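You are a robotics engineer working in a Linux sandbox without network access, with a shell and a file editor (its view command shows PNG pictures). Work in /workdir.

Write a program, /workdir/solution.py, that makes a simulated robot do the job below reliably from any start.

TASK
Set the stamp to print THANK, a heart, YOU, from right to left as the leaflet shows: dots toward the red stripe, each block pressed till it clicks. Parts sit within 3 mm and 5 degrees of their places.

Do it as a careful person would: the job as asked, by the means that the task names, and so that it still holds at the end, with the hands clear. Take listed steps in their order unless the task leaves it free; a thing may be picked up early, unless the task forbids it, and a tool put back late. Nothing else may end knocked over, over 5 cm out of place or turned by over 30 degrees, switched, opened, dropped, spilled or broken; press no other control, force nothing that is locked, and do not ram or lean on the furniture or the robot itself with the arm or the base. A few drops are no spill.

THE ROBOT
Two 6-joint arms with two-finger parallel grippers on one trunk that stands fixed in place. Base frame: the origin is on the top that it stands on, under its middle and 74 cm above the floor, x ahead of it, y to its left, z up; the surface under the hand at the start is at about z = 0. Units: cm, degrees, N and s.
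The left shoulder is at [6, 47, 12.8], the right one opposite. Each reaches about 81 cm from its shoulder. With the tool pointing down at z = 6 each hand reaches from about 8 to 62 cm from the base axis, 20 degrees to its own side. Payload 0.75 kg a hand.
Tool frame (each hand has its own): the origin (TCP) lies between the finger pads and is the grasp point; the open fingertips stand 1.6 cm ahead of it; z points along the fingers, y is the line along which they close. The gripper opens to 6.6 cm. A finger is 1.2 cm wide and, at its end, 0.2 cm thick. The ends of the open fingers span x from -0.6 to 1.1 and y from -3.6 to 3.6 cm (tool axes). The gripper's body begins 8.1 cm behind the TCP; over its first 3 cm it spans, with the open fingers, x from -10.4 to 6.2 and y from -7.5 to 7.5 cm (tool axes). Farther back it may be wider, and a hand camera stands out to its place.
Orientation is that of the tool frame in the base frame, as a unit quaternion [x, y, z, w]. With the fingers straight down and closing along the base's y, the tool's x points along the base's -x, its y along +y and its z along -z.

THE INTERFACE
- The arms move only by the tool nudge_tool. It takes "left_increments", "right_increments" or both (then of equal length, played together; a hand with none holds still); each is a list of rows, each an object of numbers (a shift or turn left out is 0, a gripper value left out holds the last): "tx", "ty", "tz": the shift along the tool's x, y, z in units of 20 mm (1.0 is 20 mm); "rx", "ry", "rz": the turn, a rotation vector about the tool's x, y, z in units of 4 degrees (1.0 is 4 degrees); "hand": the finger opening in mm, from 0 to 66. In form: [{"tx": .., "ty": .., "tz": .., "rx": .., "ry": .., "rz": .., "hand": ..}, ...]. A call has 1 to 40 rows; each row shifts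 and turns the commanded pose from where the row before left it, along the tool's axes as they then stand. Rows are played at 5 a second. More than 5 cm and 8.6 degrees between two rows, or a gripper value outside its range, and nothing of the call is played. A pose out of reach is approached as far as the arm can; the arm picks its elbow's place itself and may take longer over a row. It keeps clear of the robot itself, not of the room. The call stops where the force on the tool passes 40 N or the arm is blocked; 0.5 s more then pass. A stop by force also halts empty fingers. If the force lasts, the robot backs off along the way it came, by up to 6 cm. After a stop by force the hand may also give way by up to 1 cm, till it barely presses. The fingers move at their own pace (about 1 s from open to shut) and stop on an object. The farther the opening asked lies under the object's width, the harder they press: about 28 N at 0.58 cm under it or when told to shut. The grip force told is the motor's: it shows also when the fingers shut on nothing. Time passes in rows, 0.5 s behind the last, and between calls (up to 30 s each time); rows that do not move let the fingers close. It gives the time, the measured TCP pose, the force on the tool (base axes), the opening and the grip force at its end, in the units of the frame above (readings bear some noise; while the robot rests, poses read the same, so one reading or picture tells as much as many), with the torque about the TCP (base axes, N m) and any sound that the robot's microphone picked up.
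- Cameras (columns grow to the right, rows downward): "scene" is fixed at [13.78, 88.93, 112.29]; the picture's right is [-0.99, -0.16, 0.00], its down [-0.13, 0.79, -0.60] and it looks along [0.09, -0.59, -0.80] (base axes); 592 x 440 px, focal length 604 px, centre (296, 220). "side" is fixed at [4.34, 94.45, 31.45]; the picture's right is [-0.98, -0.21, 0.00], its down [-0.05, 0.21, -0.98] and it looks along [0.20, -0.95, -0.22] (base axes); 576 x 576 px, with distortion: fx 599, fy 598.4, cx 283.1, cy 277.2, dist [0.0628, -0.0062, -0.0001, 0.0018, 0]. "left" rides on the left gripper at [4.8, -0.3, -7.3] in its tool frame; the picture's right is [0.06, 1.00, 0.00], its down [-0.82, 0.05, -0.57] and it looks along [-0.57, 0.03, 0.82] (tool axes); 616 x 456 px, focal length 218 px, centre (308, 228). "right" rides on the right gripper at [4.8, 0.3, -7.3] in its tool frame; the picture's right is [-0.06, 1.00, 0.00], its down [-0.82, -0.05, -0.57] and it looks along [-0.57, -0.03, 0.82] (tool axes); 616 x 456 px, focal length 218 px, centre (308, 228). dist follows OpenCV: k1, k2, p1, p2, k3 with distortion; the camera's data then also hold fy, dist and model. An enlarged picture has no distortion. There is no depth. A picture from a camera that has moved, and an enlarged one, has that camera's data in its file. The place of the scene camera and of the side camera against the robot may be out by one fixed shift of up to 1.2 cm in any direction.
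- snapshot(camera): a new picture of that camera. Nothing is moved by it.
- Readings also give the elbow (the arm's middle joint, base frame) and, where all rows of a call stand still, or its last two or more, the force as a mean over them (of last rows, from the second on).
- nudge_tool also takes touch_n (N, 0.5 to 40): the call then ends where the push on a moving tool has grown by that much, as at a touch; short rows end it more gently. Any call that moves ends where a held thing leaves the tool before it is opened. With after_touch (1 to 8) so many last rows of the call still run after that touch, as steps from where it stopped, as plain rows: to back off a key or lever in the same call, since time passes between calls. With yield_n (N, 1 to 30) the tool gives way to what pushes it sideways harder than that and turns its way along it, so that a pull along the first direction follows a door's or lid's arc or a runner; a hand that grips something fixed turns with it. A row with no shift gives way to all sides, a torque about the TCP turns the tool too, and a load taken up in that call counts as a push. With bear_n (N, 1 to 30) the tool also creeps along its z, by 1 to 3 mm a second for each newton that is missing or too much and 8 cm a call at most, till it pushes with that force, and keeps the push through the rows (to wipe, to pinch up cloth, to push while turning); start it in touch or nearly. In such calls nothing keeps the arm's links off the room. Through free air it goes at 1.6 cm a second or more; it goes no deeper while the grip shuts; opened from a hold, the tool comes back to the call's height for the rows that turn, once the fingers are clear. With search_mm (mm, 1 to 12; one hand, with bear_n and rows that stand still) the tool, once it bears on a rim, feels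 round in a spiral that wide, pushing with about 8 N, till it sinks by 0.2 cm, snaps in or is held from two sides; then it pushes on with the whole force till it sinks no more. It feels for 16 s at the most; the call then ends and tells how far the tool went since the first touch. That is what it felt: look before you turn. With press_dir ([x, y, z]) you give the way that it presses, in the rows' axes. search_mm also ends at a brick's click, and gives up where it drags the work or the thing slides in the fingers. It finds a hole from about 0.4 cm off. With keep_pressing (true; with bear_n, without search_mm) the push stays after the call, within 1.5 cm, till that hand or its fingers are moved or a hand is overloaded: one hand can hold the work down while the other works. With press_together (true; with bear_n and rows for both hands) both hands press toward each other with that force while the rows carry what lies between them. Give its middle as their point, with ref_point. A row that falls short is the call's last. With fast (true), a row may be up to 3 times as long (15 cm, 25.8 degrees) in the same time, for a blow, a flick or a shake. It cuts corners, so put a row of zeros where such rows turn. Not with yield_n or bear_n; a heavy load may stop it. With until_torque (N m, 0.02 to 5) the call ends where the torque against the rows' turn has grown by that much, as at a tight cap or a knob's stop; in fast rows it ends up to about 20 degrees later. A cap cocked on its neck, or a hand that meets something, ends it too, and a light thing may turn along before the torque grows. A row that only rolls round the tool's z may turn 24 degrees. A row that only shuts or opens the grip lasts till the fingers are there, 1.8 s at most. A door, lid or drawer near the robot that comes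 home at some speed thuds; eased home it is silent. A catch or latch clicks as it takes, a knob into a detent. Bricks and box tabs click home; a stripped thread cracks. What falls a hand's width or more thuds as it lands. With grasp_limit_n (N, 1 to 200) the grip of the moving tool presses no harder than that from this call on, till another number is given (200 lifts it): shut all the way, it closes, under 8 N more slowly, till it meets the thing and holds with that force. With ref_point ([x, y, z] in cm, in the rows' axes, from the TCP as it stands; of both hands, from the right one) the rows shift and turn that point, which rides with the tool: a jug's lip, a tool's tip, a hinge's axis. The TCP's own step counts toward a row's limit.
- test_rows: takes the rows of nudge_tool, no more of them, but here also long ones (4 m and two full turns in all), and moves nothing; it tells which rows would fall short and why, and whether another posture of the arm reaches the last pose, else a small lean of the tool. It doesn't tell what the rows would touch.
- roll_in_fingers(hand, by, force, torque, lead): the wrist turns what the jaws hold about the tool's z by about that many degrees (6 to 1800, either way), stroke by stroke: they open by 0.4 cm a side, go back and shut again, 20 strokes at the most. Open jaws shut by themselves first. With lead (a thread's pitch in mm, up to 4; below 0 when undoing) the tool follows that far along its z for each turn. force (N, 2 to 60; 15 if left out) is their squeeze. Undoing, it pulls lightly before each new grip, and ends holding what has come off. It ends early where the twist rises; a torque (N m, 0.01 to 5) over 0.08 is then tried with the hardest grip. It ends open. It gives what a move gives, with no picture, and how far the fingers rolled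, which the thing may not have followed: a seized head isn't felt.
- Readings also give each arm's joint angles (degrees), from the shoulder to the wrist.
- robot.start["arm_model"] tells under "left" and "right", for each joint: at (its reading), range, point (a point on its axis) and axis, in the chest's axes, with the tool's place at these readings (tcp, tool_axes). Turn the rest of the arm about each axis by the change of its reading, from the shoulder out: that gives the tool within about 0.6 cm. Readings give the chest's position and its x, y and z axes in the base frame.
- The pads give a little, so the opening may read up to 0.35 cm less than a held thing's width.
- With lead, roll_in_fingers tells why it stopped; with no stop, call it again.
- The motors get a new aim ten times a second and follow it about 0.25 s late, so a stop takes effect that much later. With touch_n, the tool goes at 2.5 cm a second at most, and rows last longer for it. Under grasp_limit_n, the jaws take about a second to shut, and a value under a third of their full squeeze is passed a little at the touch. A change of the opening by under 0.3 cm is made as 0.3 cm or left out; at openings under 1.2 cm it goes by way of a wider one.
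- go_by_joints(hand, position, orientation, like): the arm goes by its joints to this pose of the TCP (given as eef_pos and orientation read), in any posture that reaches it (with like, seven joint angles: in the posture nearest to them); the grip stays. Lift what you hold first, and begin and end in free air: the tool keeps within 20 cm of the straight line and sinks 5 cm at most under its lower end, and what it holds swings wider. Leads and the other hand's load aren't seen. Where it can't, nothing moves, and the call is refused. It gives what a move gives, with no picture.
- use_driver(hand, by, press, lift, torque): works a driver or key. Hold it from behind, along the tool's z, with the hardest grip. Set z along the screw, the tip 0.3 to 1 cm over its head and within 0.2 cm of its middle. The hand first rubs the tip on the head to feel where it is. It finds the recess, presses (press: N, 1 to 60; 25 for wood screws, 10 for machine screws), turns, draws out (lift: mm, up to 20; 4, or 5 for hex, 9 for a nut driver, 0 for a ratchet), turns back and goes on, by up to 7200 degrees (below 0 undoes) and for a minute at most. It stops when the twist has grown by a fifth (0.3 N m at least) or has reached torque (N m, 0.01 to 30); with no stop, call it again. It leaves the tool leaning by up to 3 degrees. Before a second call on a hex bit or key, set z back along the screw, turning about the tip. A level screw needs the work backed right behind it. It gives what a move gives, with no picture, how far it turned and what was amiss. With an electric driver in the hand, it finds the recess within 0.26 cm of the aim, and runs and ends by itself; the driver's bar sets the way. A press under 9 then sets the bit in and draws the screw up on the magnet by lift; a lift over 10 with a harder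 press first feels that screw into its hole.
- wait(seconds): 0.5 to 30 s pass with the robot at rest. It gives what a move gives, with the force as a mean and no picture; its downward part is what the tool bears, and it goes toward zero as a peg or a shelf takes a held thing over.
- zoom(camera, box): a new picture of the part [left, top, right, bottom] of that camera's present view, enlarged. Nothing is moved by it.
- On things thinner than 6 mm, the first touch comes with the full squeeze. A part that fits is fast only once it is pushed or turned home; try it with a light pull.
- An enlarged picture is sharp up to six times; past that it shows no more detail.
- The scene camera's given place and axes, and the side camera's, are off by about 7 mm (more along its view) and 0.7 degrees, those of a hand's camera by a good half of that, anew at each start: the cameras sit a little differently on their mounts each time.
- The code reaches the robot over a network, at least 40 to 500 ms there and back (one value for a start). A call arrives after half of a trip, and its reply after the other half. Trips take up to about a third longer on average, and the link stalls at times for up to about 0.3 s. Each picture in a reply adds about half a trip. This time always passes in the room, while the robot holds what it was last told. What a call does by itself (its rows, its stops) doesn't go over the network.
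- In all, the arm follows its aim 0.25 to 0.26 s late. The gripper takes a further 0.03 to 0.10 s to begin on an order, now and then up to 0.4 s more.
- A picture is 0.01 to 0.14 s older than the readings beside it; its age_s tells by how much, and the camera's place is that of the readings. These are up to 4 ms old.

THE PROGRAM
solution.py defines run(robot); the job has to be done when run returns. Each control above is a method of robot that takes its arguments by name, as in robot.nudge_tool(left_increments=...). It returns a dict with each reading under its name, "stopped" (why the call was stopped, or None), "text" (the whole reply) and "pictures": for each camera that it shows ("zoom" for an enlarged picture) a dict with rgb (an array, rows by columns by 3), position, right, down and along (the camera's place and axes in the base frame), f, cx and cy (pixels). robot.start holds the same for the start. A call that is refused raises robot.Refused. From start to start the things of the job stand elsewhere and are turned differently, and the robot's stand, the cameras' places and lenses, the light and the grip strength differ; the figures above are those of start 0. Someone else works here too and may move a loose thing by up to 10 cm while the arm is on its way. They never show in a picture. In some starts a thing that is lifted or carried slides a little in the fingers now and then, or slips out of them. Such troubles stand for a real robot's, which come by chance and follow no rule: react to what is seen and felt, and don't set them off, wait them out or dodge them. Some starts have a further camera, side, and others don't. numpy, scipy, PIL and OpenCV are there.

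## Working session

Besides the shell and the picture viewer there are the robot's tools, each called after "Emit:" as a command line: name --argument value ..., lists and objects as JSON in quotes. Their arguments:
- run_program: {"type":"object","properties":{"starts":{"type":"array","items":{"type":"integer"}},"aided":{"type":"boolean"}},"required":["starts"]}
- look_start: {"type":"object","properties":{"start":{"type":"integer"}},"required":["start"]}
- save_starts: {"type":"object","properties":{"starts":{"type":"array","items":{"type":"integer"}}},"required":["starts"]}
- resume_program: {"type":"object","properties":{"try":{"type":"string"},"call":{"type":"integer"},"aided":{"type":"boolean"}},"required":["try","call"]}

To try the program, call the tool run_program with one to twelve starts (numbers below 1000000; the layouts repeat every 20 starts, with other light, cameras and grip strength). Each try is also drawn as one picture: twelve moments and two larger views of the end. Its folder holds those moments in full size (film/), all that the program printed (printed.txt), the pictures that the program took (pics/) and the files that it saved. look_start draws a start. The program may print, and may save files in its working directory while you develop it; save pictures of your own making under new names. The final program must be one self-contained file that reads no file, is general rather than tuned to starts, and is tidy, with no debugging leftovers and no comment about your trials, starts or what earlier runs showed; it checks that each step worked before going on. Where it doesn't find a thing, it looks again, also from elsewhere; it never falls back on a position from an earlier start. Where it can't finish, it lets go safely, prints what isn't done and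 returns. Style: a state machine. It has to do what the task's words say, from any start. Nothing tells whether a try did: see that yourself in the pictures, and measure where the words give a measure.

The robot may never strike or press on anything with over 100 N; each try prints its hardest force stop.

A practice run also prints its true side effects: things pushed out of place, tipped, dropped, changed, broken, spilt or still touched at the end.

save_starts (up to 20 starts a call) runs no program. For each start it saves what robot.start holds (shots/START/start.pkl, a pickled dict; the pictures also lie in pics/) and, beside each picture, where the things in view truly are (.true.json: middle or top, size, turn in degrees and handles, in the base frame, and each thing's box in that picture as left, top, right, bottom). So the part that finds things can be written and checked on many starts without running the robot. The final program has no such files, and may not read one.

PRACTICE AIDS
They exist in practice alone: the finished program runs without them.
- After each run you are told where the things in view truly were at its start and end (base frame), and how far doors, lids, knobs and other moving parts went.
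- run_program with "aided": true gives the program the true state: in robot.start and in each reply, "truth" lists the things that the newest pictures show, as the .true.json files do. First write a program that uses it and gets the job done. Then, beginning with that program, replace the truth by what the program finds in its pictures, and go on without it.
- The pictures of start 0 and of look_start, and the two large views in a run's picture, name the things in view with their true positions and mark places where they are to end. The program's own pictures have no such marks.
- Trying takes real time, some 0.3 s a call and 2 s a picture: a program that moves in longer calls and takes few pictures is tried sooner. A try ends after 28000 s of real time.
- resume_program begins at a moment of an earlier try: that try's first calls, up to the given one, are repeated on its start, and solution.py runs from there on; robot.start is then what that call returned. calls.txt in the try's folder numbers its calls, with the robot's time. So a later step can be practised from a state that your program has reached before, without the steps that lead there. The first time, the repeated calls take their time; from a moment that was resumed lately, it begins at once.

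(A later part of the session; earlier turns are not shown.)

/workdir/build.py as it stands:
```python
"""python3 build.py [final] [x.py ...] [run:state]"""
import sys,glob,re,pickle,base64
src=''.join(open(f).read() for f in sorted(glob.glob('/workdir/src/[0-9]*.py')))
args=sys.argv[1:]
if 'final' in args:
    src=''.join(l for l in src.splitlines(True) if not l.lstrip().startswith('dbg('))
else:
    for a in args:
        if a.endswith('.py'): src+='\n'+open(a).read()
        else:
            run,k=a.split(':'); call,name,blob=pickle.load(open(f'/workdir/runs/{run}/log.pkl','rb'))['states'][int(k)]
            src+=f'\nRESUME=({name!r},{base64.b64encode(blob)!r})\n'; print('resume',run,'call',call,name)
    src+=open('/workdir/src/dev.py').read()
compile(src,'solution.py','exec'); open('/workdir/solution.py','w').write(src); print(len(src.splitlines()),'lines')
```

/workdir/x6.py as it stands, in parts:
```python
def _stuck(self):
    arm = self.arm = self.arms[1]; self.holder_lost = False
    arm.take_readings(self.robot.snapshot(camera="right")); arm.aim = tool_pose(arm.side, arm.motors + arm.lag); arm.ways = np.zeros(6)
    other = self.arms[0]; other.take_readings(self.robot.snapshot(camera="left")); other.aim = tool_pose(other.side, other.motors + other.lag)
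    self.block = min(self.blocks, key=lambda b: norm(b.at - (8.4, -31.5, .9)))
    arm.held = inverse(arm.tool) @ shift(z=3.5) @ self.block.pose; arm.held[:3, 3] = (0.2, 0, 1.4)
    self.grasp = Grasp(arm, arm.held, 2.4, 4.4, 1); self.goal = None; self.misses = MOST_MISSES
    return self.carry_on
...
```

```bash
cd /workdir && cat src/50_job.py
```

```text
# ---------------------------------------------------------------- the job

MOST_MISSES = 4  # so often a block may miss its pocket before it is put down and taken anew
MOST_STEPS, MOST_SETBACKS = 150, 16  # for one block


class Block:
    """What is known of a loose block."""

    def __init__(self, frame):
        self.pose = frame
        self.letter = None
        self.end_known = False  # whether the pose's z is known to point out of the letter
        self.examined = False
        self.handled = 0  # how often it was reached for while unread

    @property
    def at(self):
        return self.pose[:3, 3]


class Job:
    """The state machine: each state is a method that does one step and returns the next state."""

    def __init__(self, robot):
        self.robot = robot
        self.arms = [Arm(robot, side) for side in SHOULDERS]
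        self.arm = None  # the arm at work; the other is parked
        self.holder = self.board = None
        self.holder_lost = False
        self.blocks = []
        self.home = 0  # how many blocks are in their pockets
        self.block = self.grasp = self.goal = None
        self.last_seen = None  # where the block that is due went missing
        self.used_places = []  # where it has been put down so far
        self.empty_spots = []  # where a wide picture seemed to show a block and a close one showed none
        self.aside = np.zeros(3)  # how far beside its pocket's middle the block is aimed, after a miss
        self.surveys = 0
        self.steps = self.setbacks = self.searches = self.misses = 0  # counted for the block that is due
        self.trouble, self.faults = None, []  # the last setback, and what stays amiss
        self.mishaps = (Setback, robot.Refused, ValueError, cv2.error)  # the last two: a picture that makes no sense
        self.chance = np.random.default_rng(0)

    # ------------------------------------------------------------ what is where

    def seat(self, index):
        return seat_pose(self.holder, index)

    def set_boxes(self):
        return seated_boxes(self.holder, self.home)

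    def obstacles(self, without=None):
        if self.board is None or self.holder_lost:  # then anything may stand anywhere
            return Obstacles([(shift(30, 0, 2), np.array([40, 60, 2.0]))], self.board)
        loose = [block_box(block.pose) for block in self.blocks if block is not without]
        return Obstacles([holder_box(self.holder)] + self.set_boxes() + loose, self.board)

    def floor(self, points):
        """The height of what a block at these points would rest on."""
        def over(frame, half):
            return (np.abs(carry(inverse(frame), points)[..., :2]) < half[:2]).all(-1)
        return np.where(over(self.holder, HOLDER), HOLDER_TOP, BOARD_TOP * over(*self.board))

    def screens(self, without=None):
        """The boxes that may hide a block's edges."""
        return self.obstacles(without).boxes + [(shift(z=-0.3) @ self.board[0], self.board[1])]

    def nearest_arm(self, point):
        return min(self.arms, key=lambda arm: norm(SHOULDERS[arm.side] - point))

    def note_blocks(self, view, near=None, radius=9, least=0.0):
        """Adds the blocks that a wide picture shows and that weren't known. Tells whether there were any."""
        fixed, count = Obstacles(self.set_boxes(), self.board), len(self.blocks)
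        frame, half = self.board

        def region(points):
            wanted = box_distance(points, frame, half) < 22 if near is None else norm(points - near) < radius
            return wanted & (fixed.things(points + Z) > 0.3) & (points[:, 0] > -8)

        for score, found in spot_blocks(view, region, self.floor):
            at = found[:3, 3]
            known = any(norm(at - block.at) < 1.8 for block in self.blocks)
            empty = any(norm(at - spot) < 2.5 for spot in self.empty_spots)
            if score > least and not known and not empty and fixed.things(at[None])[0] > 0.6:
                self.blocks.append(Block(found))
                dbg('new block', score, found[:3, 3])
        return len(self.blocks) > count

    def forget_twins(self, block):
        """Drops other entries that lie too near to be another block."""
        self.blocks = [other for other in self.blocks if other is block or norm(other.at - block.at) > 1.5]

    # ------------------------------------------------------------ moving about

    def park(self, arm):
        resting = pointing_down(SHOULDERS[arm.side] * (1, 0.9, 0) + (26, 0, 24), np.pi)
        if not arm.travel(resting, self.obstacles(), WIDE_OPEN):
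            raise Setback(f"the {arm.side} arm has no way back to its rest")

    def use(self, arm):
        if self.arm not in (None, arm):
            self.park(self.arm)
        self.arm = arm

    def go(self, tool, *onward):
        """Takes the working hand to a pose, wide open unless it holds the block. Tells whether it could."""
        if self.arm.held is None:
            return self.arm.travel(tool, self.obstacles(), WIDE_OPEN, onward)
        return self.arm.travel(tool, self.obstacles(self.block), None, onward)

    def overlook(self, x, y, yaw, stray):
        """A wide picture from above, from about this place, or None."""
        arm = self.arm
        for spread in (stray, 4, 6, 9):
            dx, dy, dyaw = self.chance.uniform(-spread, spread, 3)
            tool = pointing_down((x + dx, y + dy, 23), yaw + 8 * dyaw * DEG) @ pose(turn(12 * DEG * Y))
            if arm.reaches(tool) and min(self.obstacles().room(arm.side, tool, arm.balls())) > 2 and self.go(tool):
                return arm.look()
        return None

    # ------------------------------------------------------------ states: getting to know the scene

    def prepare(self):
        """Parks the arms and finds how each camera sits on its hand."""
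        for arm in self.arms:
            self.park(arm)
            for yaw in (0, 40, -40):
                if arm.travel(arm.tool @ pose(turn(yaw * DEG * Z)), self.obstacles()) and arm.calibrate_mount():
                    break
        return self.seek_holder

    def seek_holder(self):
        """Finds the holder roughly: in the fixed camera's picture, else with the hands' cameras."""
        picture = self.robot.snapshot(camera="scene")["pictures"]["scene"]
        fit = find_holder(View(picture, camera_pose(picture)), self.home)
        arms = [arm for arm in self.arms if arm.held is not None] or self.arms
        for arm, (x, y), yaw in product(arms, ((20, 0.3), (32, 0.4)), (np.pi, 0.5, -0.5)):
            if fit is None:
                self.use(arm)
                if self.go(pointing_down((x, y * SHOULDERS[arm.side][1], 24), yaw)):
                    fit = find_holder(arm.look(), self.home)
        if fit is None:
            raise HolderLost("the holder isn't in sight")
        self.holder = level(fit.pose)
        return self.regain_holder if self.board else self.calibrate

    def regain_holder(self):
        """Takes the exact pose of a holder that was lost, and goes on with the work."""
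        if self.arm.held is None:
            self.use(self.nearest_arm(self.seat(self.home)[:3, 3]))
        self.holder, self.holder_lost = level(self.view_holder()), False
        return self.choose if self.arm.held is None else self.carry_on

    def calibrate(self):
        """Looks at the holder from many sides, and finds from that how far the joints' readings are out."""
        sightings = []
        for arm in self.arms:
            self.use(arm)
            browns = []
            for tool in calibration_poses(arm, self.holder, self.obstacles()):
                if not self.go(tool):
                    continue
                view, own = arm.look(), len(browns)
                fit = find_holder(view, self.home, self.holder)
                if fit is None:
                    continue
                if own >= 3 and (gap(fit.pose, self.holder)[0] > 2 or gap(fit.pose, self.holder)[1] > 6 * DEG):
                    self.holder = level(fit.pose)
                    return self.calibrate
                sightings.append(sighting(arm, view, fit))
                browns.append(brownness(view, fit.pose))
                self.holder = calibrate_joints(self.arms, sightings, self.holder)
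            if len(browns) < 4:
                raise Setback(f"the {arm.side} camera saw the holder too seldom")
            arm.brown = np.median(browns)
        dbg('calibrated', [arm.offsets / DEG for arm in self.arms], self.holder[:3, 3], turn_of(self.holder) / DEG, [round(arm.brown, 2) for arm in self.arms])
        return self.survey

    def survey(self):
        """Looks over the whole table from above, from new places each time."""
        views = []
        for arm in sorted(self.arms, key=lambda arm: arm is not self.arm):
            self.use(arm)
            outward = np.sign(SHOULDERS[arm.side][1])
            for x, y, yaw in ((22, 14, 180), (36, 18, 180), (36, 38, 180), (27, 27, 110), (14, 18, 180), (20, 20, 20)):
                views.append(self.overlook(x, outward * y, outward * yaw * DEG, 2 * min(self.surveys, 2)))
        views = [view for view in views if view is not None]
        self.surveys += 1
        self.board = self.board or find_board(views, self.holder)
        if self.board is None:
            raise Setback("the board isn't in sight")
        for least, view in product((0.7, 0.55, 0.42 if self.searches < 3 else 0.0), views):
            self.note_blocks(view, least=least)
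        return self.choose

    def search(self):
        """Looks for the block that is due: round the place where it was last, and then everywhere."""
        self.searches += 1
        self.empty_spots = []
        if self.searches > 8:
            self.trouble = Setback("not all of the blocks were found")
            return self.give_up
        for block in self.blocks:
            block.examined &= block.letter is not None and self.searches % 4 != 0
        if self.last_seen is None or self.searches % 2 == 0:
            return self.survey
        self.use(self.nearest_arm(self.last_seen))
        toward = self.last_seen - SHOULDERS[self.arm.side]
        views = []
        for yaw in bearing_of(toward) + np.array([90, 180, 270]) * DEG:
            short = np.clip(norm(toward[:2]) - 44, 0, 20) * unit(toward[:2])
            views.append(self.overlook(*self.last_seen[:2] - short, yaw, min(self.searches - 1, 4)))
        for least, view in product((0.7, 0.55, 0.42), filter(None, views)):
            self.note_blocks(view, self.last_seen, 16, least)
        return self.choose

    def choose(self):
        """Picks what to do next: read a block, move the one that is due, turn an unread one, or search."""
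        if self.home == len(MESSAGE):
            return self.finish
        new = [block for block in self.blocks if not block.examined]
        due = [block for block in self.blocks if block.letter == MESSAGE[self.home]]
        unread = [block for block in self.blocks if not (block.letter or stands(block.pose) and block.end_known)
                  and block.handled < 2 + self.searches]
        if new:
            self.block = min(new, key=lambda block: norm(block.at - self.arm.tool[:3, 3])
                             + 100 * (self.nearest_arm(block.at) is not self.arm))
            return self.examine
        missing = set(MESSAGE[self.home:]) - {block.letter for block in self.blocks}
        if (due or unread) and (len(missing) <= len(unread) or self.searches >= 2):
            self.block = (due or sorted(unread, key=lambda block: block.handled))[0]
            self.block.handled += not due
            self.last_seen = self.block.at if due else self.last_seen
            return self.plan
        return self.search

    def sides_to_see(self, block, tried):
        """Directions from which the letter may show, the likeliest first, without those tried."""
        end = block.pose[:3, 2]
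        if abs(end[2]) > 0.7:
            toward = SHOULDERS[self.nearest_arm(block.at).side] - block.at
            sides = [looking_from(bearing_of(toward) + azimuth * DEG, 62) for azimuth in (0, 60, -60, 120, -120, 180)]
        else:
            ends = bearing_of(end) + np.pi * np.arange(1 if block.end_known else 2)
            sides = [looking_from(way + azimuth * DEG, elevation)
                     for elevation, azimuth, way in product((42, 52, 32, 62), (18, -18, 0, 38, -38), ends)]
        return [side for side in sides if all(side @ other < np.cos(15 * DEG) for other in tried)]

    def look_closely(self, block, tried):
        """An enlarged picture of the block from a side not tried yet, or None."""
        for arm in sorted(self.arms, key=lambda arm: arm is not self.nearest_arm(block.at)):
            sides = self.sides_to_see(block, tried)
            for side, tool in viewpoints(arm, block.at + 0.3 * Z, sides, self.obstacles(block)):
                self.use(arm)
                if self.go(tool):
                    tried.append(side)
                    return arm.look(block.at, 9)
        return None

    def update(self, block, view):
        """Takes the block's pose, and its letter if that shows, from a close picture. Tells whether it is there."""
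        self.forget_twins(block)
        seats = [self.seat(index) for index in range(self.home, len(MESSAGE))]
        expected = [block.pose] + [shift(z=0.1) @ seat for seat in seats if gap(seat, block.pose)[0] < 2.5]
        frame = locate_block(view, block.at, self.floor, self.screens(block), expected)
        others = [block_box(other.pose) for other in self.blocks if other is not block and other.letter]
        if frame is None or overlaps(frame, self.set_boxes() + others):
            dbg('   view', view.n, 'nothing at', block.at)
            return False
        frame, reading = like(frame, block.pose), read_block(view, frame)
        if gap(frame, block.pose)[1] > 35 * DEG:
            block.letter, block.end_known = None, False
        block.pose = frame
        if reading is not None and (reading.letter or reading.pose[:3, 2] @ frame[:3, 2] < 0):
            block.pose, block.letter = reading.pose, reading.letter
        block.end_known |= reading is not None
        self.forget_twins(block)
        for other in self.blocks:
            if other is not block and other.letter and other.letter == block.letter:
                other.letter, other.examined = None, False
        dbg('   view', view.n, block.letter, block.at, block.pose[:3, 2], 'tilt %.0f' % (tilt_of(block.pose) / DEG), reading and reading.letter)
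        return True

    def examine(self):
        """Looks at a block from several sides till its letter is read; forgets it if it isn't there."""
        block, tried, hits, misses = self.block, [], 0, 0
        while len(tried) < 6 and misses < 2 + hits:
            view = self.look_closely(block, tried)
            if view is None:
                break
            if not self.update(block, view):
                misses += 1
            elif block.letter:
< truncated lines 296-443 >
...ers where it goes."""
        self.check_hold()
        if self.goal is None and self.fits_pocket() and self.misses < MOST_MISSES:
            return self.line_up if self.misses == 1 else self.check_holder
        self.misses = 0
        if self.goal is None or not self.fits_goal():
            grasp = self.grasp._replace(held=self.arm.held)
            ways = product((True, False), [UPRIGHT] * self.block.end_known + [LYING, ANY_STANCE])
            place = next(filter(None, (self.place_for(grasp, stances, onward) for onward, stances in ways)), None)
            if place is None:
                return self.let_go
            self.goal = place[1]
        return self.put_down

    def put_down(self):
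        """Carries the block to its goal on the board and lets go of it."""
        arm, block = self.arm, self.block
        if not self.go(shift(z=LIFT) @ self.goal @ inverse(arm.held), self.goal @ inverse(arm.held)):
            self.goal = None
            return self.carry_on
        self.note_blocks(arm.look(), self.goal[:3, 3], 6, least=0.45)
        before = arm.held
        self.check_hold()
        if not self.fits_goal() or gap(arm.held, before)[0] > 0.8:
            return self.carry_on
        tool = self.goal @ inverse(arm.held)
        self.used_places.append(self.goal)
        arm.follow(straight(arm.tool, shift(z=1.0) @ tool, 0.8))
        if arm.creep(tool, 0.3) > 0.7:
            self.goal = None
            raise Setback("the block met something on its way down")
        dbg('   down', (arm.tool - tool)[:3, 3], arm.force)
        block.pose, arm.held = self.goal, None
        arm.grip(self.grasp.span + 1.4)
        arm.follow(straight(arm.tool, arm.tool @ shift(z=-APPROACH), 0.7))
        arm.grip(WIDE_OPEN)
        block.examined = self.update(block, arm.look(block.at, 9))
        return self.choose

    # ------------------------------------------------------------ states: setting a block

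    def over_pocket(self, height):
        """The tool pose that holds the block's foot so high over the rim of its pocket."""
        middle = self.aside + (height + BLOCK[2]) * Z
        return pocket_pose(self.holder, self.home) @ shift(*middle) @ inverse(self.arm.held)

    def foot(self):
        """Where the held block's foot is, from the middle of its pocket's mouth."""
        return carry(inverse(pocket_pose(self.holder, self.home)) @ self.arm.tool @ self.arm.held, -BLOCK[2] * Z)

    def in_pocket(self, frame):
        distance, angle = gap(frame, shift(z=0.2) @ self.seat(self.home))
        return distance < 0.6 and angle < 10 * DEG

    def sight_holder(self):
        """Takes the holder's exact pose from close by; tells how far the pocket that is due has moved."""
        view = self.arm.look()
        fit = fit_holder(view, level(self.holder), self.home, (12, 8, 5, 3, 2), trust=(0.5 * DEG, 1.5 * DEG, 0.5))
        dbg('   holder', view.n, fit.pose[:3, 3], turn_of(fit.pose) / DEG, fit.share, fit.count)
        if fit.share < 0.7 or fit.count < 60:
            raise HolderLost("the holder isn't where it was")
        moved = gap(pocket_pose(fit.pose, self.home), pocket_pose(self.holder, self.home))[0]
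        self.holder = fit.pose
        return moved

    def view_holder(self):
        """The holder's pose from a look at all of it, ends included, so that no pocket is taken for its neighbour."""
        arm, pocket = self.arm, pocket_pose(self.holder, self.home)
        inward = unit(self.holder[:3, 3] - pocket[:3, 3]) * min(gap(self.holder, pocket)[0], 4)
        back = unit((SHOULDERS[arm.side] - pocket[:3, 3]) * (X + Y))
        options = []
        for short, height, yaw in product((0, 3, 6), (9.8, 12.3), (72, -72, 108, -108)):
            tool = shift(*inward + short * back) @ pocket @ pointing_down(height * Z, yaw * DEG)
            options.append((ease(arm, tool) + 0.15 * short + 0.2 * height, tool))
        tools = [tool for cost, tool in sorted(options, key=lambda option: option[0]) if cost < np.inf]
        for view in islice((arm.look() for tool in tools if self.go(tool)), 6):
            fit = find_holder(view, self.home, self.holder)
            if fit is not None:
                dbg('   overview', fit.pose[:3, 3], turn_of(fit.pose) / DEG, fit.share, fit.count)
                return fit.pose
        raise HolderLost("the holder isn't where it was")

    def check_holder(self):
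        """Makes sure that the holder is where it is thought to be."""
        seen = level(self.view_holder())
        distance, angle = gap(seen, level(self.holder))
        if distance > 0.6 or angle > 2 * DEG:
            self.holder = seen
        return self.line_up if self.fits_pocket() else self.carry_on

    def line_up(self):
        """Brings the block over its pocket, clear of its neighbour's top."""
        if not self.go(self.over_pocket(3.6), self.over_pocket(-POCKET_DEPTH)):
            self.misses += 2
            raise Setback("there is no clear way to the pocket")
        moved, before = self.sight_holder(), self.arm.held
        self.check_hold()
        if not self.fits_pocket():
            return self.carry_on
        return self.line_up if moved + gap(self.arm.held, before)[0] > 1 else self.enter

    def enter(self):
        """Lowers the block into its pocket in short steps, each corrected by the one before."""
        arm = self.arm
        arm.clicked = False
        arm.follow([self.over_pocket(3.2)])
        arm.follow([self.over_pocket(2.8)])
        free = arm.force[2]
        for height in np.arange(2.45, -0.4, -0.35):
            arm.follow([self.over_pocket(height)], learn=0.45 * (height > 0.1))
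            dbg('      step', height, 10 * self.foot(), arm.force)
            if height > 0.1 and arm.force[2] > free + 6:
                break
            if abs(height - 1.05) < 0.01:
                moved, before = self.sight_holder(), arm.held
                self.check_hold()
                if moved > 0.3 or gap(arm.held, before)[0] > 0.25:
                    break
        else:
            for depth in (0.55, 0.65):
                if self.foot()[2] > -0.25:
                    arm.follow([self.over_pocket(-depth)], learn=0)
                    dbg('      step', -depth, 10 * self.foot(), arm.force)
            if self.foot()[2] <= -0.25:
                return self.press
        dbg('   MISS', 10 * self.foot())
        self.misses += 1
        if self.foot()[2] < 0.4:
            self.aside = (self.chance.normal(0, 0.02, 3) - 0.05 * unit(self.foot() * (X + Y))) * (X + Y)
        arm.relax()
        arm.rise(3.6 - self.foot()[2])
        return self.carry_on

    def push(self, touching, depths, hardest):
        """Pushes straight down from this tool pose, step by step, till a click or too much force."""
        arm, aside = self.arm, np.zeros(3)
        with suppress(Setback):  # a stop by force ends the push, too
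            for depth in depths:
                arm.follow([shift(*aside - depth * Z) @ touching], learn=0)
                aside -= 0.5 * (arm.tool - touching)[:3, 3] * (X + Y)
                dbg('      press', depth, 10 * (arm.tool - touching)[:3, 3], arm.force, arm.clicked)
                over_rim = carry(inverse(self.holder) @ arm.tool, FINGERTIP * Z)[2]
                if arm.clicked or norm(arm.force) > hardest or over_rim < 0.2:
                    break
        arm.relax()

    def press(self):
        """Pushes the block home till it clicks, and lets go of it."""
        arm = self.arm
        self.push(self.over_pocket(0), np.arange(0.85, 4, 0.25), 29)
        self.block.pose, arm.held = self.seat(self.home), None
        arm.grip(self.grasp.span + 1.4)
        arm.rise(APPROACH + 0.5)
        arm.grip(WIDE_OPEN)
        self.misses = 0
        return self.inspect

    def inspect(self):
        """Looks whether the block is home; one that stands in its pocket but hasn't clicked is pressed again."""
        arm, block = self.arm, self.block
        if not arm.clicked:
            self.holder = self.view_holder()
            if not self.shows_letter(arm.look(block.at + Z, 7), self.home):
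                raise Setback("the block isn't in its pocket")
            if self.misses < 3:
                return self.tamp
            self.faults.append(f"no click was heard from the {block.letter} block")
        dbg('SET', block.letter)
        self.home += 1
        taken = self.set_boxes()
        self.blocks = [other for other in self.blocks if other is not block and not overlaps(other.pose, taken)]
        self.block = self.last_seen = self.trouble = None
        self.used_places, self.aside = [], np.zeros(3)
        self.steps = self.setbacks = self.searches = self.misses = 0
        for arm in self.arms:
            arm.barred = []
        return self.choose

    def tamp(self):
        """Presses on the block in its pocket with the shut fingertips."""
        def tips_at(height):
            return self.seat(self.home) @ shift(z=BLOCK[2] + RELIEF + height) @ hand

        self.misses += 1
        hands = [pose(turn(np.pi * axis)) @ shift(-0.35, 0, -FINGERTIP) for axis in (X, Y)]
        above = self.seat(self.home) @ shift(z=3)
        arm, hand = min(product(self.arms, hands), key=lambda way: ease(way[0], above @ way[1]))
        self.use(arm)
        if not self.go(tips_at(4)):
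            raise Setback("there is no clear way to the pocket")
        if self.sight_holder() > 1:
            return self.tamp
        arm.grip(0)
        arm.clicked = False
        for height in np.arange(3.4, 0.5, -0.4):
            arm.follow([tips_at(height)], learn=0.5)
        self.push(tips_at(0), np.arange(-0.2, 3.5, 0.25), 33)
        arm.rise(3)
        arm.grip(WIDE_OPEN)
        return self.inspect

    # ------------------------------------------------------------ states: setbacks and the end

    def recover(self):
        """Frees the hand after a setback, and goes on from what it holds."""
        arm, block = self.arm, self.block
        if arm is None or self.board is None:
            return self.prepare
        self.holder_lost |= isinstance(self.trouble, HolderLost)
        arm.relax()
        if arm.held is not None and arm.width < 1.4:
            self.lose_block()
        if min(self.obstacles(block if arm.held is not None else None).room(arm.side, arm.tool, arm.balls())) < 2.5:
            arm.rise(3.5)
        if arm.held is None and block is not None:
            block.examined = False
        if self.holder_lost:
            return self.seek_holder
        if arm.held is None:
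            return self.choose
        return self.let_go if isinstance(self.trouble, BadHold) and self.setbacks % 2 == 0 else self.carry_on

    def lose_block(self):
        """Notes that the block has left the fingers, and is somewhere under them."""
        at = carry(self.arm.tool, self.arm.held[:3, 3])
        at[2] = self.floor(at[None])[0] + BLOCK[1]
        self.blocks.remove(self.block)
        self.block, self.last_seen, self.arm.held, self.searches = Block(shift(*at)), at, None, 0
        self.blocks.append(self.block)

    def let_go(self):
        """Lets go of a block that can't be placed exactly: just over a free spot, else where it was taken."""
        arm, obstacles = self.arm, self.obstacles(self.block)
        spots, room = free_spots(self.board, obstacles)
        reach = norm((spots - SHOULDERS[arm.side])[:, :2])
        tools = [pointing_down(spot + (FINGERTIP + 2.3) * Z, bearing_of(spot - SHOULDERS[arm.side]) + np.pi)
                 for spot in spots[np.argsort(6 * np.exp(-room / 4) + 0.1 * np.abs(reach - 38))[:10]]]
        taken_at = self.block.pose @ inverse(self.grasp.held)
        for tool in tools + [shift(z=0.3) @ taken_at]:
            if self.go(shift(z=LIFT) @ tool):
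                arm.creep(tool, 0.5)
                arm.barred.append(taken_at)
                self.lose_block()
                arm.grip(self.grasp.opening)
                arm.rise(APPROACH)
                return self.choose
        raise Setback("there is no free spot for the block")

    def finish(self):
        """Reads the finished line from above, parks the arms, and tells what is amiss."""
        unseen = set(range(self.home))
        for yaw, middle in product((0, 180, 90, -90), (7, 4, 1)):
            group, seat = unseen & {middle - 1, middle, middle + 1}, self.seat(middle)
            tool = seat @ pointing_down(8 * Z, yaw * DEG) @ shift(x=-2.5)
            arm = min(self.arms, key=lambda arm: ease(arm, tool) - 0.5 * (arm is self.arm))
            if group and arm.reaches(tool):
                self.use(arm)
                fit = find_holder(arm.look(), self.home, self.holder) if self.go(tool) else None
                if fit is not None:
                    self.holder, view = fit.pose, arm.look(seat[:3, 3] + Z, 9)
                    unseen -= {index for index in group if self.shows_letter(view, index)}
        self.faults += [f"the {MESSAGE[index]} block couldn't be made out in its pocket" for index in sorted(unseen)]
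        self.park(self.arm)
        return None

    def shows_letter(self, view, index):
        """Whether the right letter stands in this pocket, the right way round."""
        seat = self.seat(index)
        others = [box for other, box in enumerate(self.set_boxes()) if other != index]
        frame = fit_block(view, seat, others + [holder_box(self.holder)], trust=(1 * DEG, 1 * DEG, 0.15)).pose
        reading = read_block(view, frame)
        dbg('   final', view.n, index, reading and reading.letter, 10 * (inverse(seat) @ frame)[:3, 3])
        distance, angle = gap(frame if reading is None else reading.pose, seat)
        return reading is not None and reading.letter == MESSAGE[index] and distance < 0.3 and angle < 5 * DEG

    def give_up(self):
        """Puts down what is held and takes the hand clear."""
        self.holder_lost = False
        try:
            if self.arm is not None and self.arm.held is not None:
                self.let_go()
            if self.arm is not None:
                self.park(self.arm)
        except self.mishaps as mishap:
            self.faults.append(str(mishap))
        return None

    def work(self, state):
        """Runs the states, from this one on, and tells how the job has ended."""
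        while state is not None:
            self.steps += 1
            try:
                state = state() if self.steps < MOST_STEPS and self.setbacks < MOST_SETBACKS else self.give_up()
            except self.mishaps as mishap:
                self.trouble, state = mishap, self.recover
                self.setbacks += 1
        if self.home < len(MESSAGE):
            reason = self.trouble or "it took too many steps"
            self.faults.append(f"not set: {', '.join(MESSAGE[self.home:])} ({reason})")
        print("Not done: " + "; ".join(self.faults) if self.faults else "All nine blocks are set and have clicked.")


def run(robot):
    job = Job(robot)
    job.work(job.prepare)
```

```bash
cd /workdir && sed -i 's/self.robot.snapshot(camera="right")/self.robot.wait(seconds=0.5)/; s/self.robot.snapshot(camera="left")/self.robot.wait(seconds=0.5)/' x6.py && python3 build.py x6.py && sed -n 290,450p src/50_job.py && cat src/dev.py && sed -n 955,970p runs/023_start104/calls.txt | cut -c1-200
```

```text
2072 lines
            view = self.look_closely(block, tried)
            if view is None:
                break
            if not self.update(block, view):
                misses += 1
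            elif block.letter:
                misses = 0
                break
            else:
                hits += 1
        block.examined = True
        if misses > hits or not (hits or block.letter):
            self.blocks.remove(block)
            self.empty_spots.append(block.at)
            self.last_seen = block.at if block.letter else self.last_seen
        return self.choose

    # ------------------------------------------------------------ states: moving a block

    def pocket_cost(self, arm, held):
        """A cost for putting a block that is held so into the pocket that is due; infinite if it can't be done."""
        seat = self.seat(self.home)
        tool = seat @ inverse(held)
        upright = -held[2, 2] > np.cos(13 * DEG) and abs(held[1, 1]) > 0.98
        if not (upright and 1.4 < held[2, 3] < 2.45 and abs(held[0, 3] - GRIP_X) < 0.4) \
                or norm((tool[:3, 3] - SHOULDERS[arm.side])[:2]) > 54:
            return np.inf
        hidden = tool[:3, 0] @ seat[:3, 0] > 0  # the blocks that are set would hide the pocket
        return hidden + 2 * max(ease(arm, tool), ease(arm, shift(z=4) @ tool))

    def pocket_grasps(self, frame):
        """The ways to take a standing block with which it can go straight into its pocket."""
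        found = [grasp._replace(cost=grasp.cost + self.pocket_cost(arm, grasp.held)) for arm in self.arms
                 for grasp in grasps(arm, frame, self.obstacles(self.block), (0,), GRIP_DEPTHS[1], closings=(1,))]
        return [grasp for grasp in found if grasp.cost < np.inf]

    def leads_on(self, frame):
        """Whether a block put down in this pose could be taken a step further."""
        if stands(frame):
            return min((grasp.cost for grasp in self.pocket_grasps(frame)), default=np.inf) < 4
        obstacles = self.obstacles(self.block)
        return any(grasp.cost < 2.5 and grasp.held[2, 2] < 0 for arm in self.arms
                   for grasp in grasps(arm, frame, obstacles, (45, -45), GRIP_DEPTHS[0], closings=(1,)))

    def place_for(self, grasp, stances, onward=True):
        """The best (cost, pose) in which to put the block down, or None."""
        obstacles, pocket = self.obstacles(self.block), self.seat(self.home)[:3, 3]
        spots, room = free_spots(self.board, obstacles)
        reaches = [norm((spots - SHOULDERS[arm.side])[:, :2]) for arm in (grasp.arm, self.nearest_arm(pocket))]
        costs = 3 * np.exp(-room / 2.5) + 0.01 * norm(spots - self.block.at) + self.chance.uniform(0, 0.2, len(spots))
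        costs += sum(norm(spots - used[:3, 3]) < 4 for used in self.used_places)
        costs += sum(0.15 * np.maximum(np.abs(reach - 39) - 10, 0) for reach in reaches)
        places = resting_places(grasp, stances, spots[np.argsort(costs)[:25]], obstacles)
        return min(islice((place for place in places if not onward or self.leads_on(place[1])), 6),
                   key=lambda place: place[0], default=None)

    def ranked(self, options):
        """Grasps by their cost, shuffled the more the longer the block has given trouble."""
        spread = 0.1 + min(0.3 * self.setbacks + 0.02 * max(self.steps - 40, 0), 1.5)
        return sorted(options, key=lambda grasp: grasp.cost + self.chance.uniform(0, spread))

    def plan(self):
        """Finds the next move of the block: into its pocket, else upright, else lying in a better place."""
        block, frame = self.block, self.block.pose
        due = block.letter == MESSAGE[self.home]
        if due and self.in_pocket(frame):
            return self.tamp
        if due and stands(frame) and tilt_of(frame) < 8 * DEG:
            for self.grasp in self.ranked(self.pocket_grasps(frame)):
                self.goal = None
                return self.pick
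        options = [(UPRIGHT, LEVEL_LEANS)] if stands(frame) else [(UPRIGHT, TURNING_LEANS)] * block.end_known
        options += [(LYING, LEVEL_LEANS), (LYING, TURNING_LEANS), (ANY_STANCE, LEVEL_LEANS + TURNING_LEANS)]
        obstacles = self.obstacles(block)
        for depth, (stances, leans) in product(GRIP_DEPTHS, options):
            ways = self.ranked([grasp for arm in self.arms for grasp in grasps(arm, frame, obstacles, leans, depth)])
            places = ((grasp, self.place_for(grasp, stances, onward=stances is not ANY_STANCE)) for grasp in ways)
            moves = list(islice(((grasp, place) for grasp, place in places if place), 3))
            if moves:
                self.grasp, (_, self.goal) = min(moves, key=lambda move: move[0].cost + move[1][0])
                return self.pick
        for arm in self.arms:
            arm.barred = []
        in_the_way = [other for other in self.blocks if other.letter in MESSAGE and 0 < norm(other.at - block.at) < 5]
        if due and in_the_way:
            self.block = min(in_the_way, key=lambda other: norm(other.at - block.at))
            return self.plan
        raise Setback("no way to take the block was found")

    def pick(self):
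        """Closes in on the block by sight, takes it and lifts it."""
        def clear():
            floor, things = self.obstacles(block).room(arm.side, block.pose @ inverse(held), hand_balls(opening))
            return floor > -0.45 and things > 0.1

        block, (arm, held, span, opening, _) = self.block, self.grasp
        planned, letter = block.pose, block.letter
        dbg('pick', letter, arm.side, 'lean %.0f' % (np.arccos(-(planned @ inverse(held))[2, 2]) / DEG), span, opening, self.grasp.cost, 'goal', None if self.goal is None else self.goal[:3, 3])
        self.use(arm)
        tool = planned @ inverse(held)
        if not self.go(tool @ shift(z=-APPROACH), tool):
            dbg('   no way')
            return self.plan
        block.examined = self.update(block, arm.look(block.at, 9))
        crowded = block.examined and self.note_blocks(arm.look(), block.at, least=0.55)
        moved, turned = gap(block.pose, planned)
        dbg('   approach', block.examined, crowded, moved, turned / DEG, clear())
        if not block.examined or turned > 10 * DEG or not clear():
            arm.barred.append(tool)
            return self.choose
        if crowded or block.letter != letter or moved > 1:
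            return self.choose
        tool = block.pose @ inverse(held)
        arm.follow(straight(arm.tool, tool @ shift(z=-2.4), 1.0), opening)
        frame = track_block(arm.look(block.at, 7), block.pose, self.screens(block))
        block.examined = frame is not None and gap(frame, block.pose)[0] < 0.8
        dbg('   near', None if frame is None else ((frame - block.pose)[:3, 3], round(gap(frame, block.pose)[1] / DEG)))
        block.pose = frame if block.examined else block.pose
        if not block.examined or not clear():
            arm.follow([tool @ shift(z=-APPROACH)])
            return self.choose
        tool = block.pose @ inverse(held)
        if arm.creep(tool, 0.5) < 0.5:
            arm.grip(0)
        dbg('   at', (inverse(tool) @ arm.tool)[:3, 3], 'gripped', arm.width)
        if not span - 0.5 < arm.width < span + 0.25:
            arm.barred.append(tool)
            arm.grip(opening)
            arm.follow(straight(arm.tool, tool @ shift(z=-APPROACH), 1.0))
            raise Setback("the fingers didn't close on the block")
        arm.held = inverse(arm.tool) @ block.pose
        arm.follow(straight(arm.tool, shift(z=LIFT) @ tool, 0.8))
        return self.carry_on

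    def check_hold(self):
        """Looks how the block sits in the fingers."""
        arm = self.arm
        view = arm.look(carry(arm.tool, arm.held[:3, 3]), 6)
        held = find_held(view, arm.tool, arm.held, self.set_boxes()) if arm.width > 1.4 else None
        if held is None:
            raise BadHold("the block isn't in the fingers as it should be")
        dbg('   held', view.n, held[:3, 3], 'moved', (held - arm.held)[:3, 3], turn_of(held @ inverse(arm.held)) / DEG)
        arm.held = held

    def fits_pocket(self):
        return self.block.letter == MESSAGE[self.home] and self.pocket_cost(self.arm, self.arm.held) < np.inf

    def fits_goal(self):
        arm, tool, obstacles = self.arm, self.goal @ inverse(self.arm.held), self.obstacles(self.block)
        floor, things = obstacles.room(arm.side, tool, hand_balls(self.grasp.span + 1.4))
        return floor > -0.15 and things > 0.2 and obstacles.things(self.goal[None, :3, 3])[0] > 2 and arm.reaches(tool)

    def carry_on(self):
        """Decides from how the block sits in the fingers where it goes."""
        self.check_hold()
        if self.goal is None and self.fits_pocket() and self.misses < MOST_MISSES:
            return self.line_up if self.misses == 1 else self.check_holder
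        self.misses = 0
        if self.goal is None or not self.fits_goal():
            grasp = self.grasp._replace(held=self.arm.held)
            ways = product((True, False), [UPRIGHT] * self.block.end_known + [LYING, ANY_STANCE])


# ================================================================ DEV ONLY
import pickle as _pickle, time as _time, traceback as _tb, builtins as _bi, inspect as _inspect, base64 as _b64
np.set_printoptions(precision=2, suppress=True, linewidth=200)
_LOG = dict(calls=[], views=[], states=[])
_txt = open('dev.txt', 'w', buffering=1)
def dbg(*a):
    _bi.print(f"[{len(_LOG['calls'])} {_LOG.get('clock', 0):.0f}s]", *[round(float(x), 2) if isinstance(x, (float, np.floating)) else x for x in a], file=_txt)
def print(*a):
    dbg('PRINT', *a); _LOG.setdefault('printed', []).append(' '.join(map(str, a)))
class _Rec:
    def __init__(s, r): s._r = r; s.start = r.start; s.Refused = r.Refused; _LOG['truth'] = {}; s._truth(r.start)
    def _truth(s, r):
        for t in r.get('truth') or []: _LOG['truth'][t['name']] = t
    def __getattr__(s, n):
        def f(**k):
            try: r = getattr(s._r, n)(**k)
            except s.Refused as e:
                dbg('REFUSED', n, e); raise
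            s._truth(r); _LOG['clock'] = r.get('clock', _LOG.get('clock', 0))
            _LOG['calls'].append((n, k, {a: b for a, b in r.items() if a not in ('pictures', 'truth')}))
            if n not in ('snapshot', 'zoom'):
                extra = [l for l in r['text'].split('\n') if not l.startswith(('left_', 'right_', 'chest', 'clock', 'right joints', 'left joints', 'truth'))]
                if (r['stopped'] or extra) and not (n == 'test_rows' and 'short' not in r['text']): dbg('  <', n, r['stopped'], str(extra)[:400])
            return r
        return f
def truth(name):
    for k, t in _LOG['truth'].items():
        if k.startswith(name) or k.startswith('letter ' + name.lower() + ' '): return t
_look = Arm.look
def _look2(self, *a, **k):
    v = _look(self, *a, **k); v.n = len(_LOG['views'])
    _LOG['views'].append(dict(n=v.n, call=len(_LOG['calls']), side=self.side, png=cv2.imencode('.jpg', v.rgb.astype(np.uint8), [1, 98, cv2.IMWRITE_JPEG_SAMPLING_FACTOR, cv2.IMWRITE_JPEG_SAMPLING_FACTOR_444])[1], pose=v.pose.copy(), f=v.f, centre=v.centre, tool=self.tool, width=self.width,
        doubt=self.mount_doubt, brown=self.brown, held=self.held, motors=self.motors, mount=self.mount, by=_inspect.stack()[1].function, truth=dict(_LOG['truth']), tag=_LOG.get('tag'), state=len(_LOG['states']) - 1))
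    return v
Arm.look = _look2
def _freeze(job):
    ix = lambda x, L: next((i for i, y in enumerate(L) if y is x), None)
    d = {k: v for k, v in job.__dict__.items() if k not in ('robot', 'arms', 'arm', 'blocks', 'block', 'grasp', 'mishaps')}
    d['trouble'] = job.trouble and (type(job.trouble).__name__, str(job.trouble))
    return _pickle.dumps(dict(d=d, arms=[{k: v for k, v in a.__dict__.items() if k not in ('robot', 'lens')} for a in job.arms], lens=[(a.lens.f, a.lens.centre, a.lens.size) for a in job.arms], arm=ix(job.arm, job.arms),
        blocks=[b.__dict__ for b in job.blocks], block=ix(job.block, job.blocks), grasp=job.grasp and (ix(job.grasp.arm, job.arms),) + tuple(job.grasp[1:])))
def _thaw(blob, robot):
    s = _pickle.loads(blob); job = Job.__new__(Job); job.__dict__.update(s['d']); job.robot = robot; job.mishaps = (Setback, robot.Refused, ValueError, cv2.error); job.arms = []; job.blocks = []
    job.trouble = job.trouble and globals().get(job.trouble[0], Setback)(job.trouble[1])
    for d, (f, c, size) in zip(s['arms'], s['lens']):
        a = Arm.__new__(Arm); a.__dict__.update(d); a.robot = robot; job.arms.append(a)
        a.lens = View(dict(rgb=np.zeros((size[1], size[0], 3)), f=f, cx=c[0] + .5, cy=c[1] + .5), a.mount)
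    for d in s['blocks']:
        b = Block(None); b.__dict__.update(d); job.blocks.append(b)
    job.arm = None if s['arm'] is None else job.arms[s['arm']]; job.block = None if s['block'] is None else job.blocks[s['block']]
    job.grasp = s['grasp'] and Grasp(job.arms[s['grasp'][0]], *s['grasp'][1:])
    return job
def _wrap_state(name):
    f = getattr(Job, name)
    def g(self, *a, **k):
        if _inspect.stack()[1].function in ('run', 'work'):
            _LOG['states'].append((len(_LOG['calls']), name, _freeze(self)))
            if name not in ('choose', 'plan'): dbg('==', len(_LOG['states']) - 1, name)
        try: return f(self, *a, **k)
        except Setback as e:
            dbg('SETBACK', name, e); raise
        except (ValueError, cv2.error):
            dbg('SETBACK NUMERIC', name, _tb.format_exc()); raise
    g.__name__ = name; setattr(Job, name, g)
for _n in ('prepare seek_holder regain_holder calibrate survey choose examine plan pick put_down search check_holder carry_on press inspect tamp recover let_go finish give_up line_up enter').split():
    if hasattr(Job, _n): _wrap_state(_n)
_run = run
def run(robot):
    t = _time.time(); c = _time.process_time()
    try:
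        if 'RESUME' in globals():
            def work():
                job = _thaw(_b64.b64decode(RESUME[1]), _Rec(robot)); state = getattr(job, RESUME[0])
                if hasattr(job, 'work'): return job.work(state)
                while state is not None: state = state()
            work()
        else: _run(_Rec(robot))
    except Exception:
        dbg(_tb.format_exc()); _bi.print('CRASH', _tb.format_exc()[-300:])
    _pickle.dump(_LOG, open('log.pkl', 'wb'))
    _bi.print(f"real {_time.time() - t:.0f} cpu {_time.process_time() - c:.0f} views {len(_LOG['views'])}", ' | '.join(_LOG.get('printed', []))[-500:])
955 1576.8 s snapshot
956 1578.4 s nudge_tool
957 1578.6 s zoom
958 1579.9 s nudge_tool
959 1581.1 s nudge_tool
960 1582.3 s nudge_tool
961 1583.4 s nudge_tool
962 1584.8 s nudge_tool
963 1586.1 s nudge_tool
964 1588.0 s nudge_tool
965 1588.2 s zoom
966 1589.5 s zoom
967 1591.0 s zoom
968 1592.6 s zoom
969 1594.2 s zoom
970 1595.7 s zoom
```

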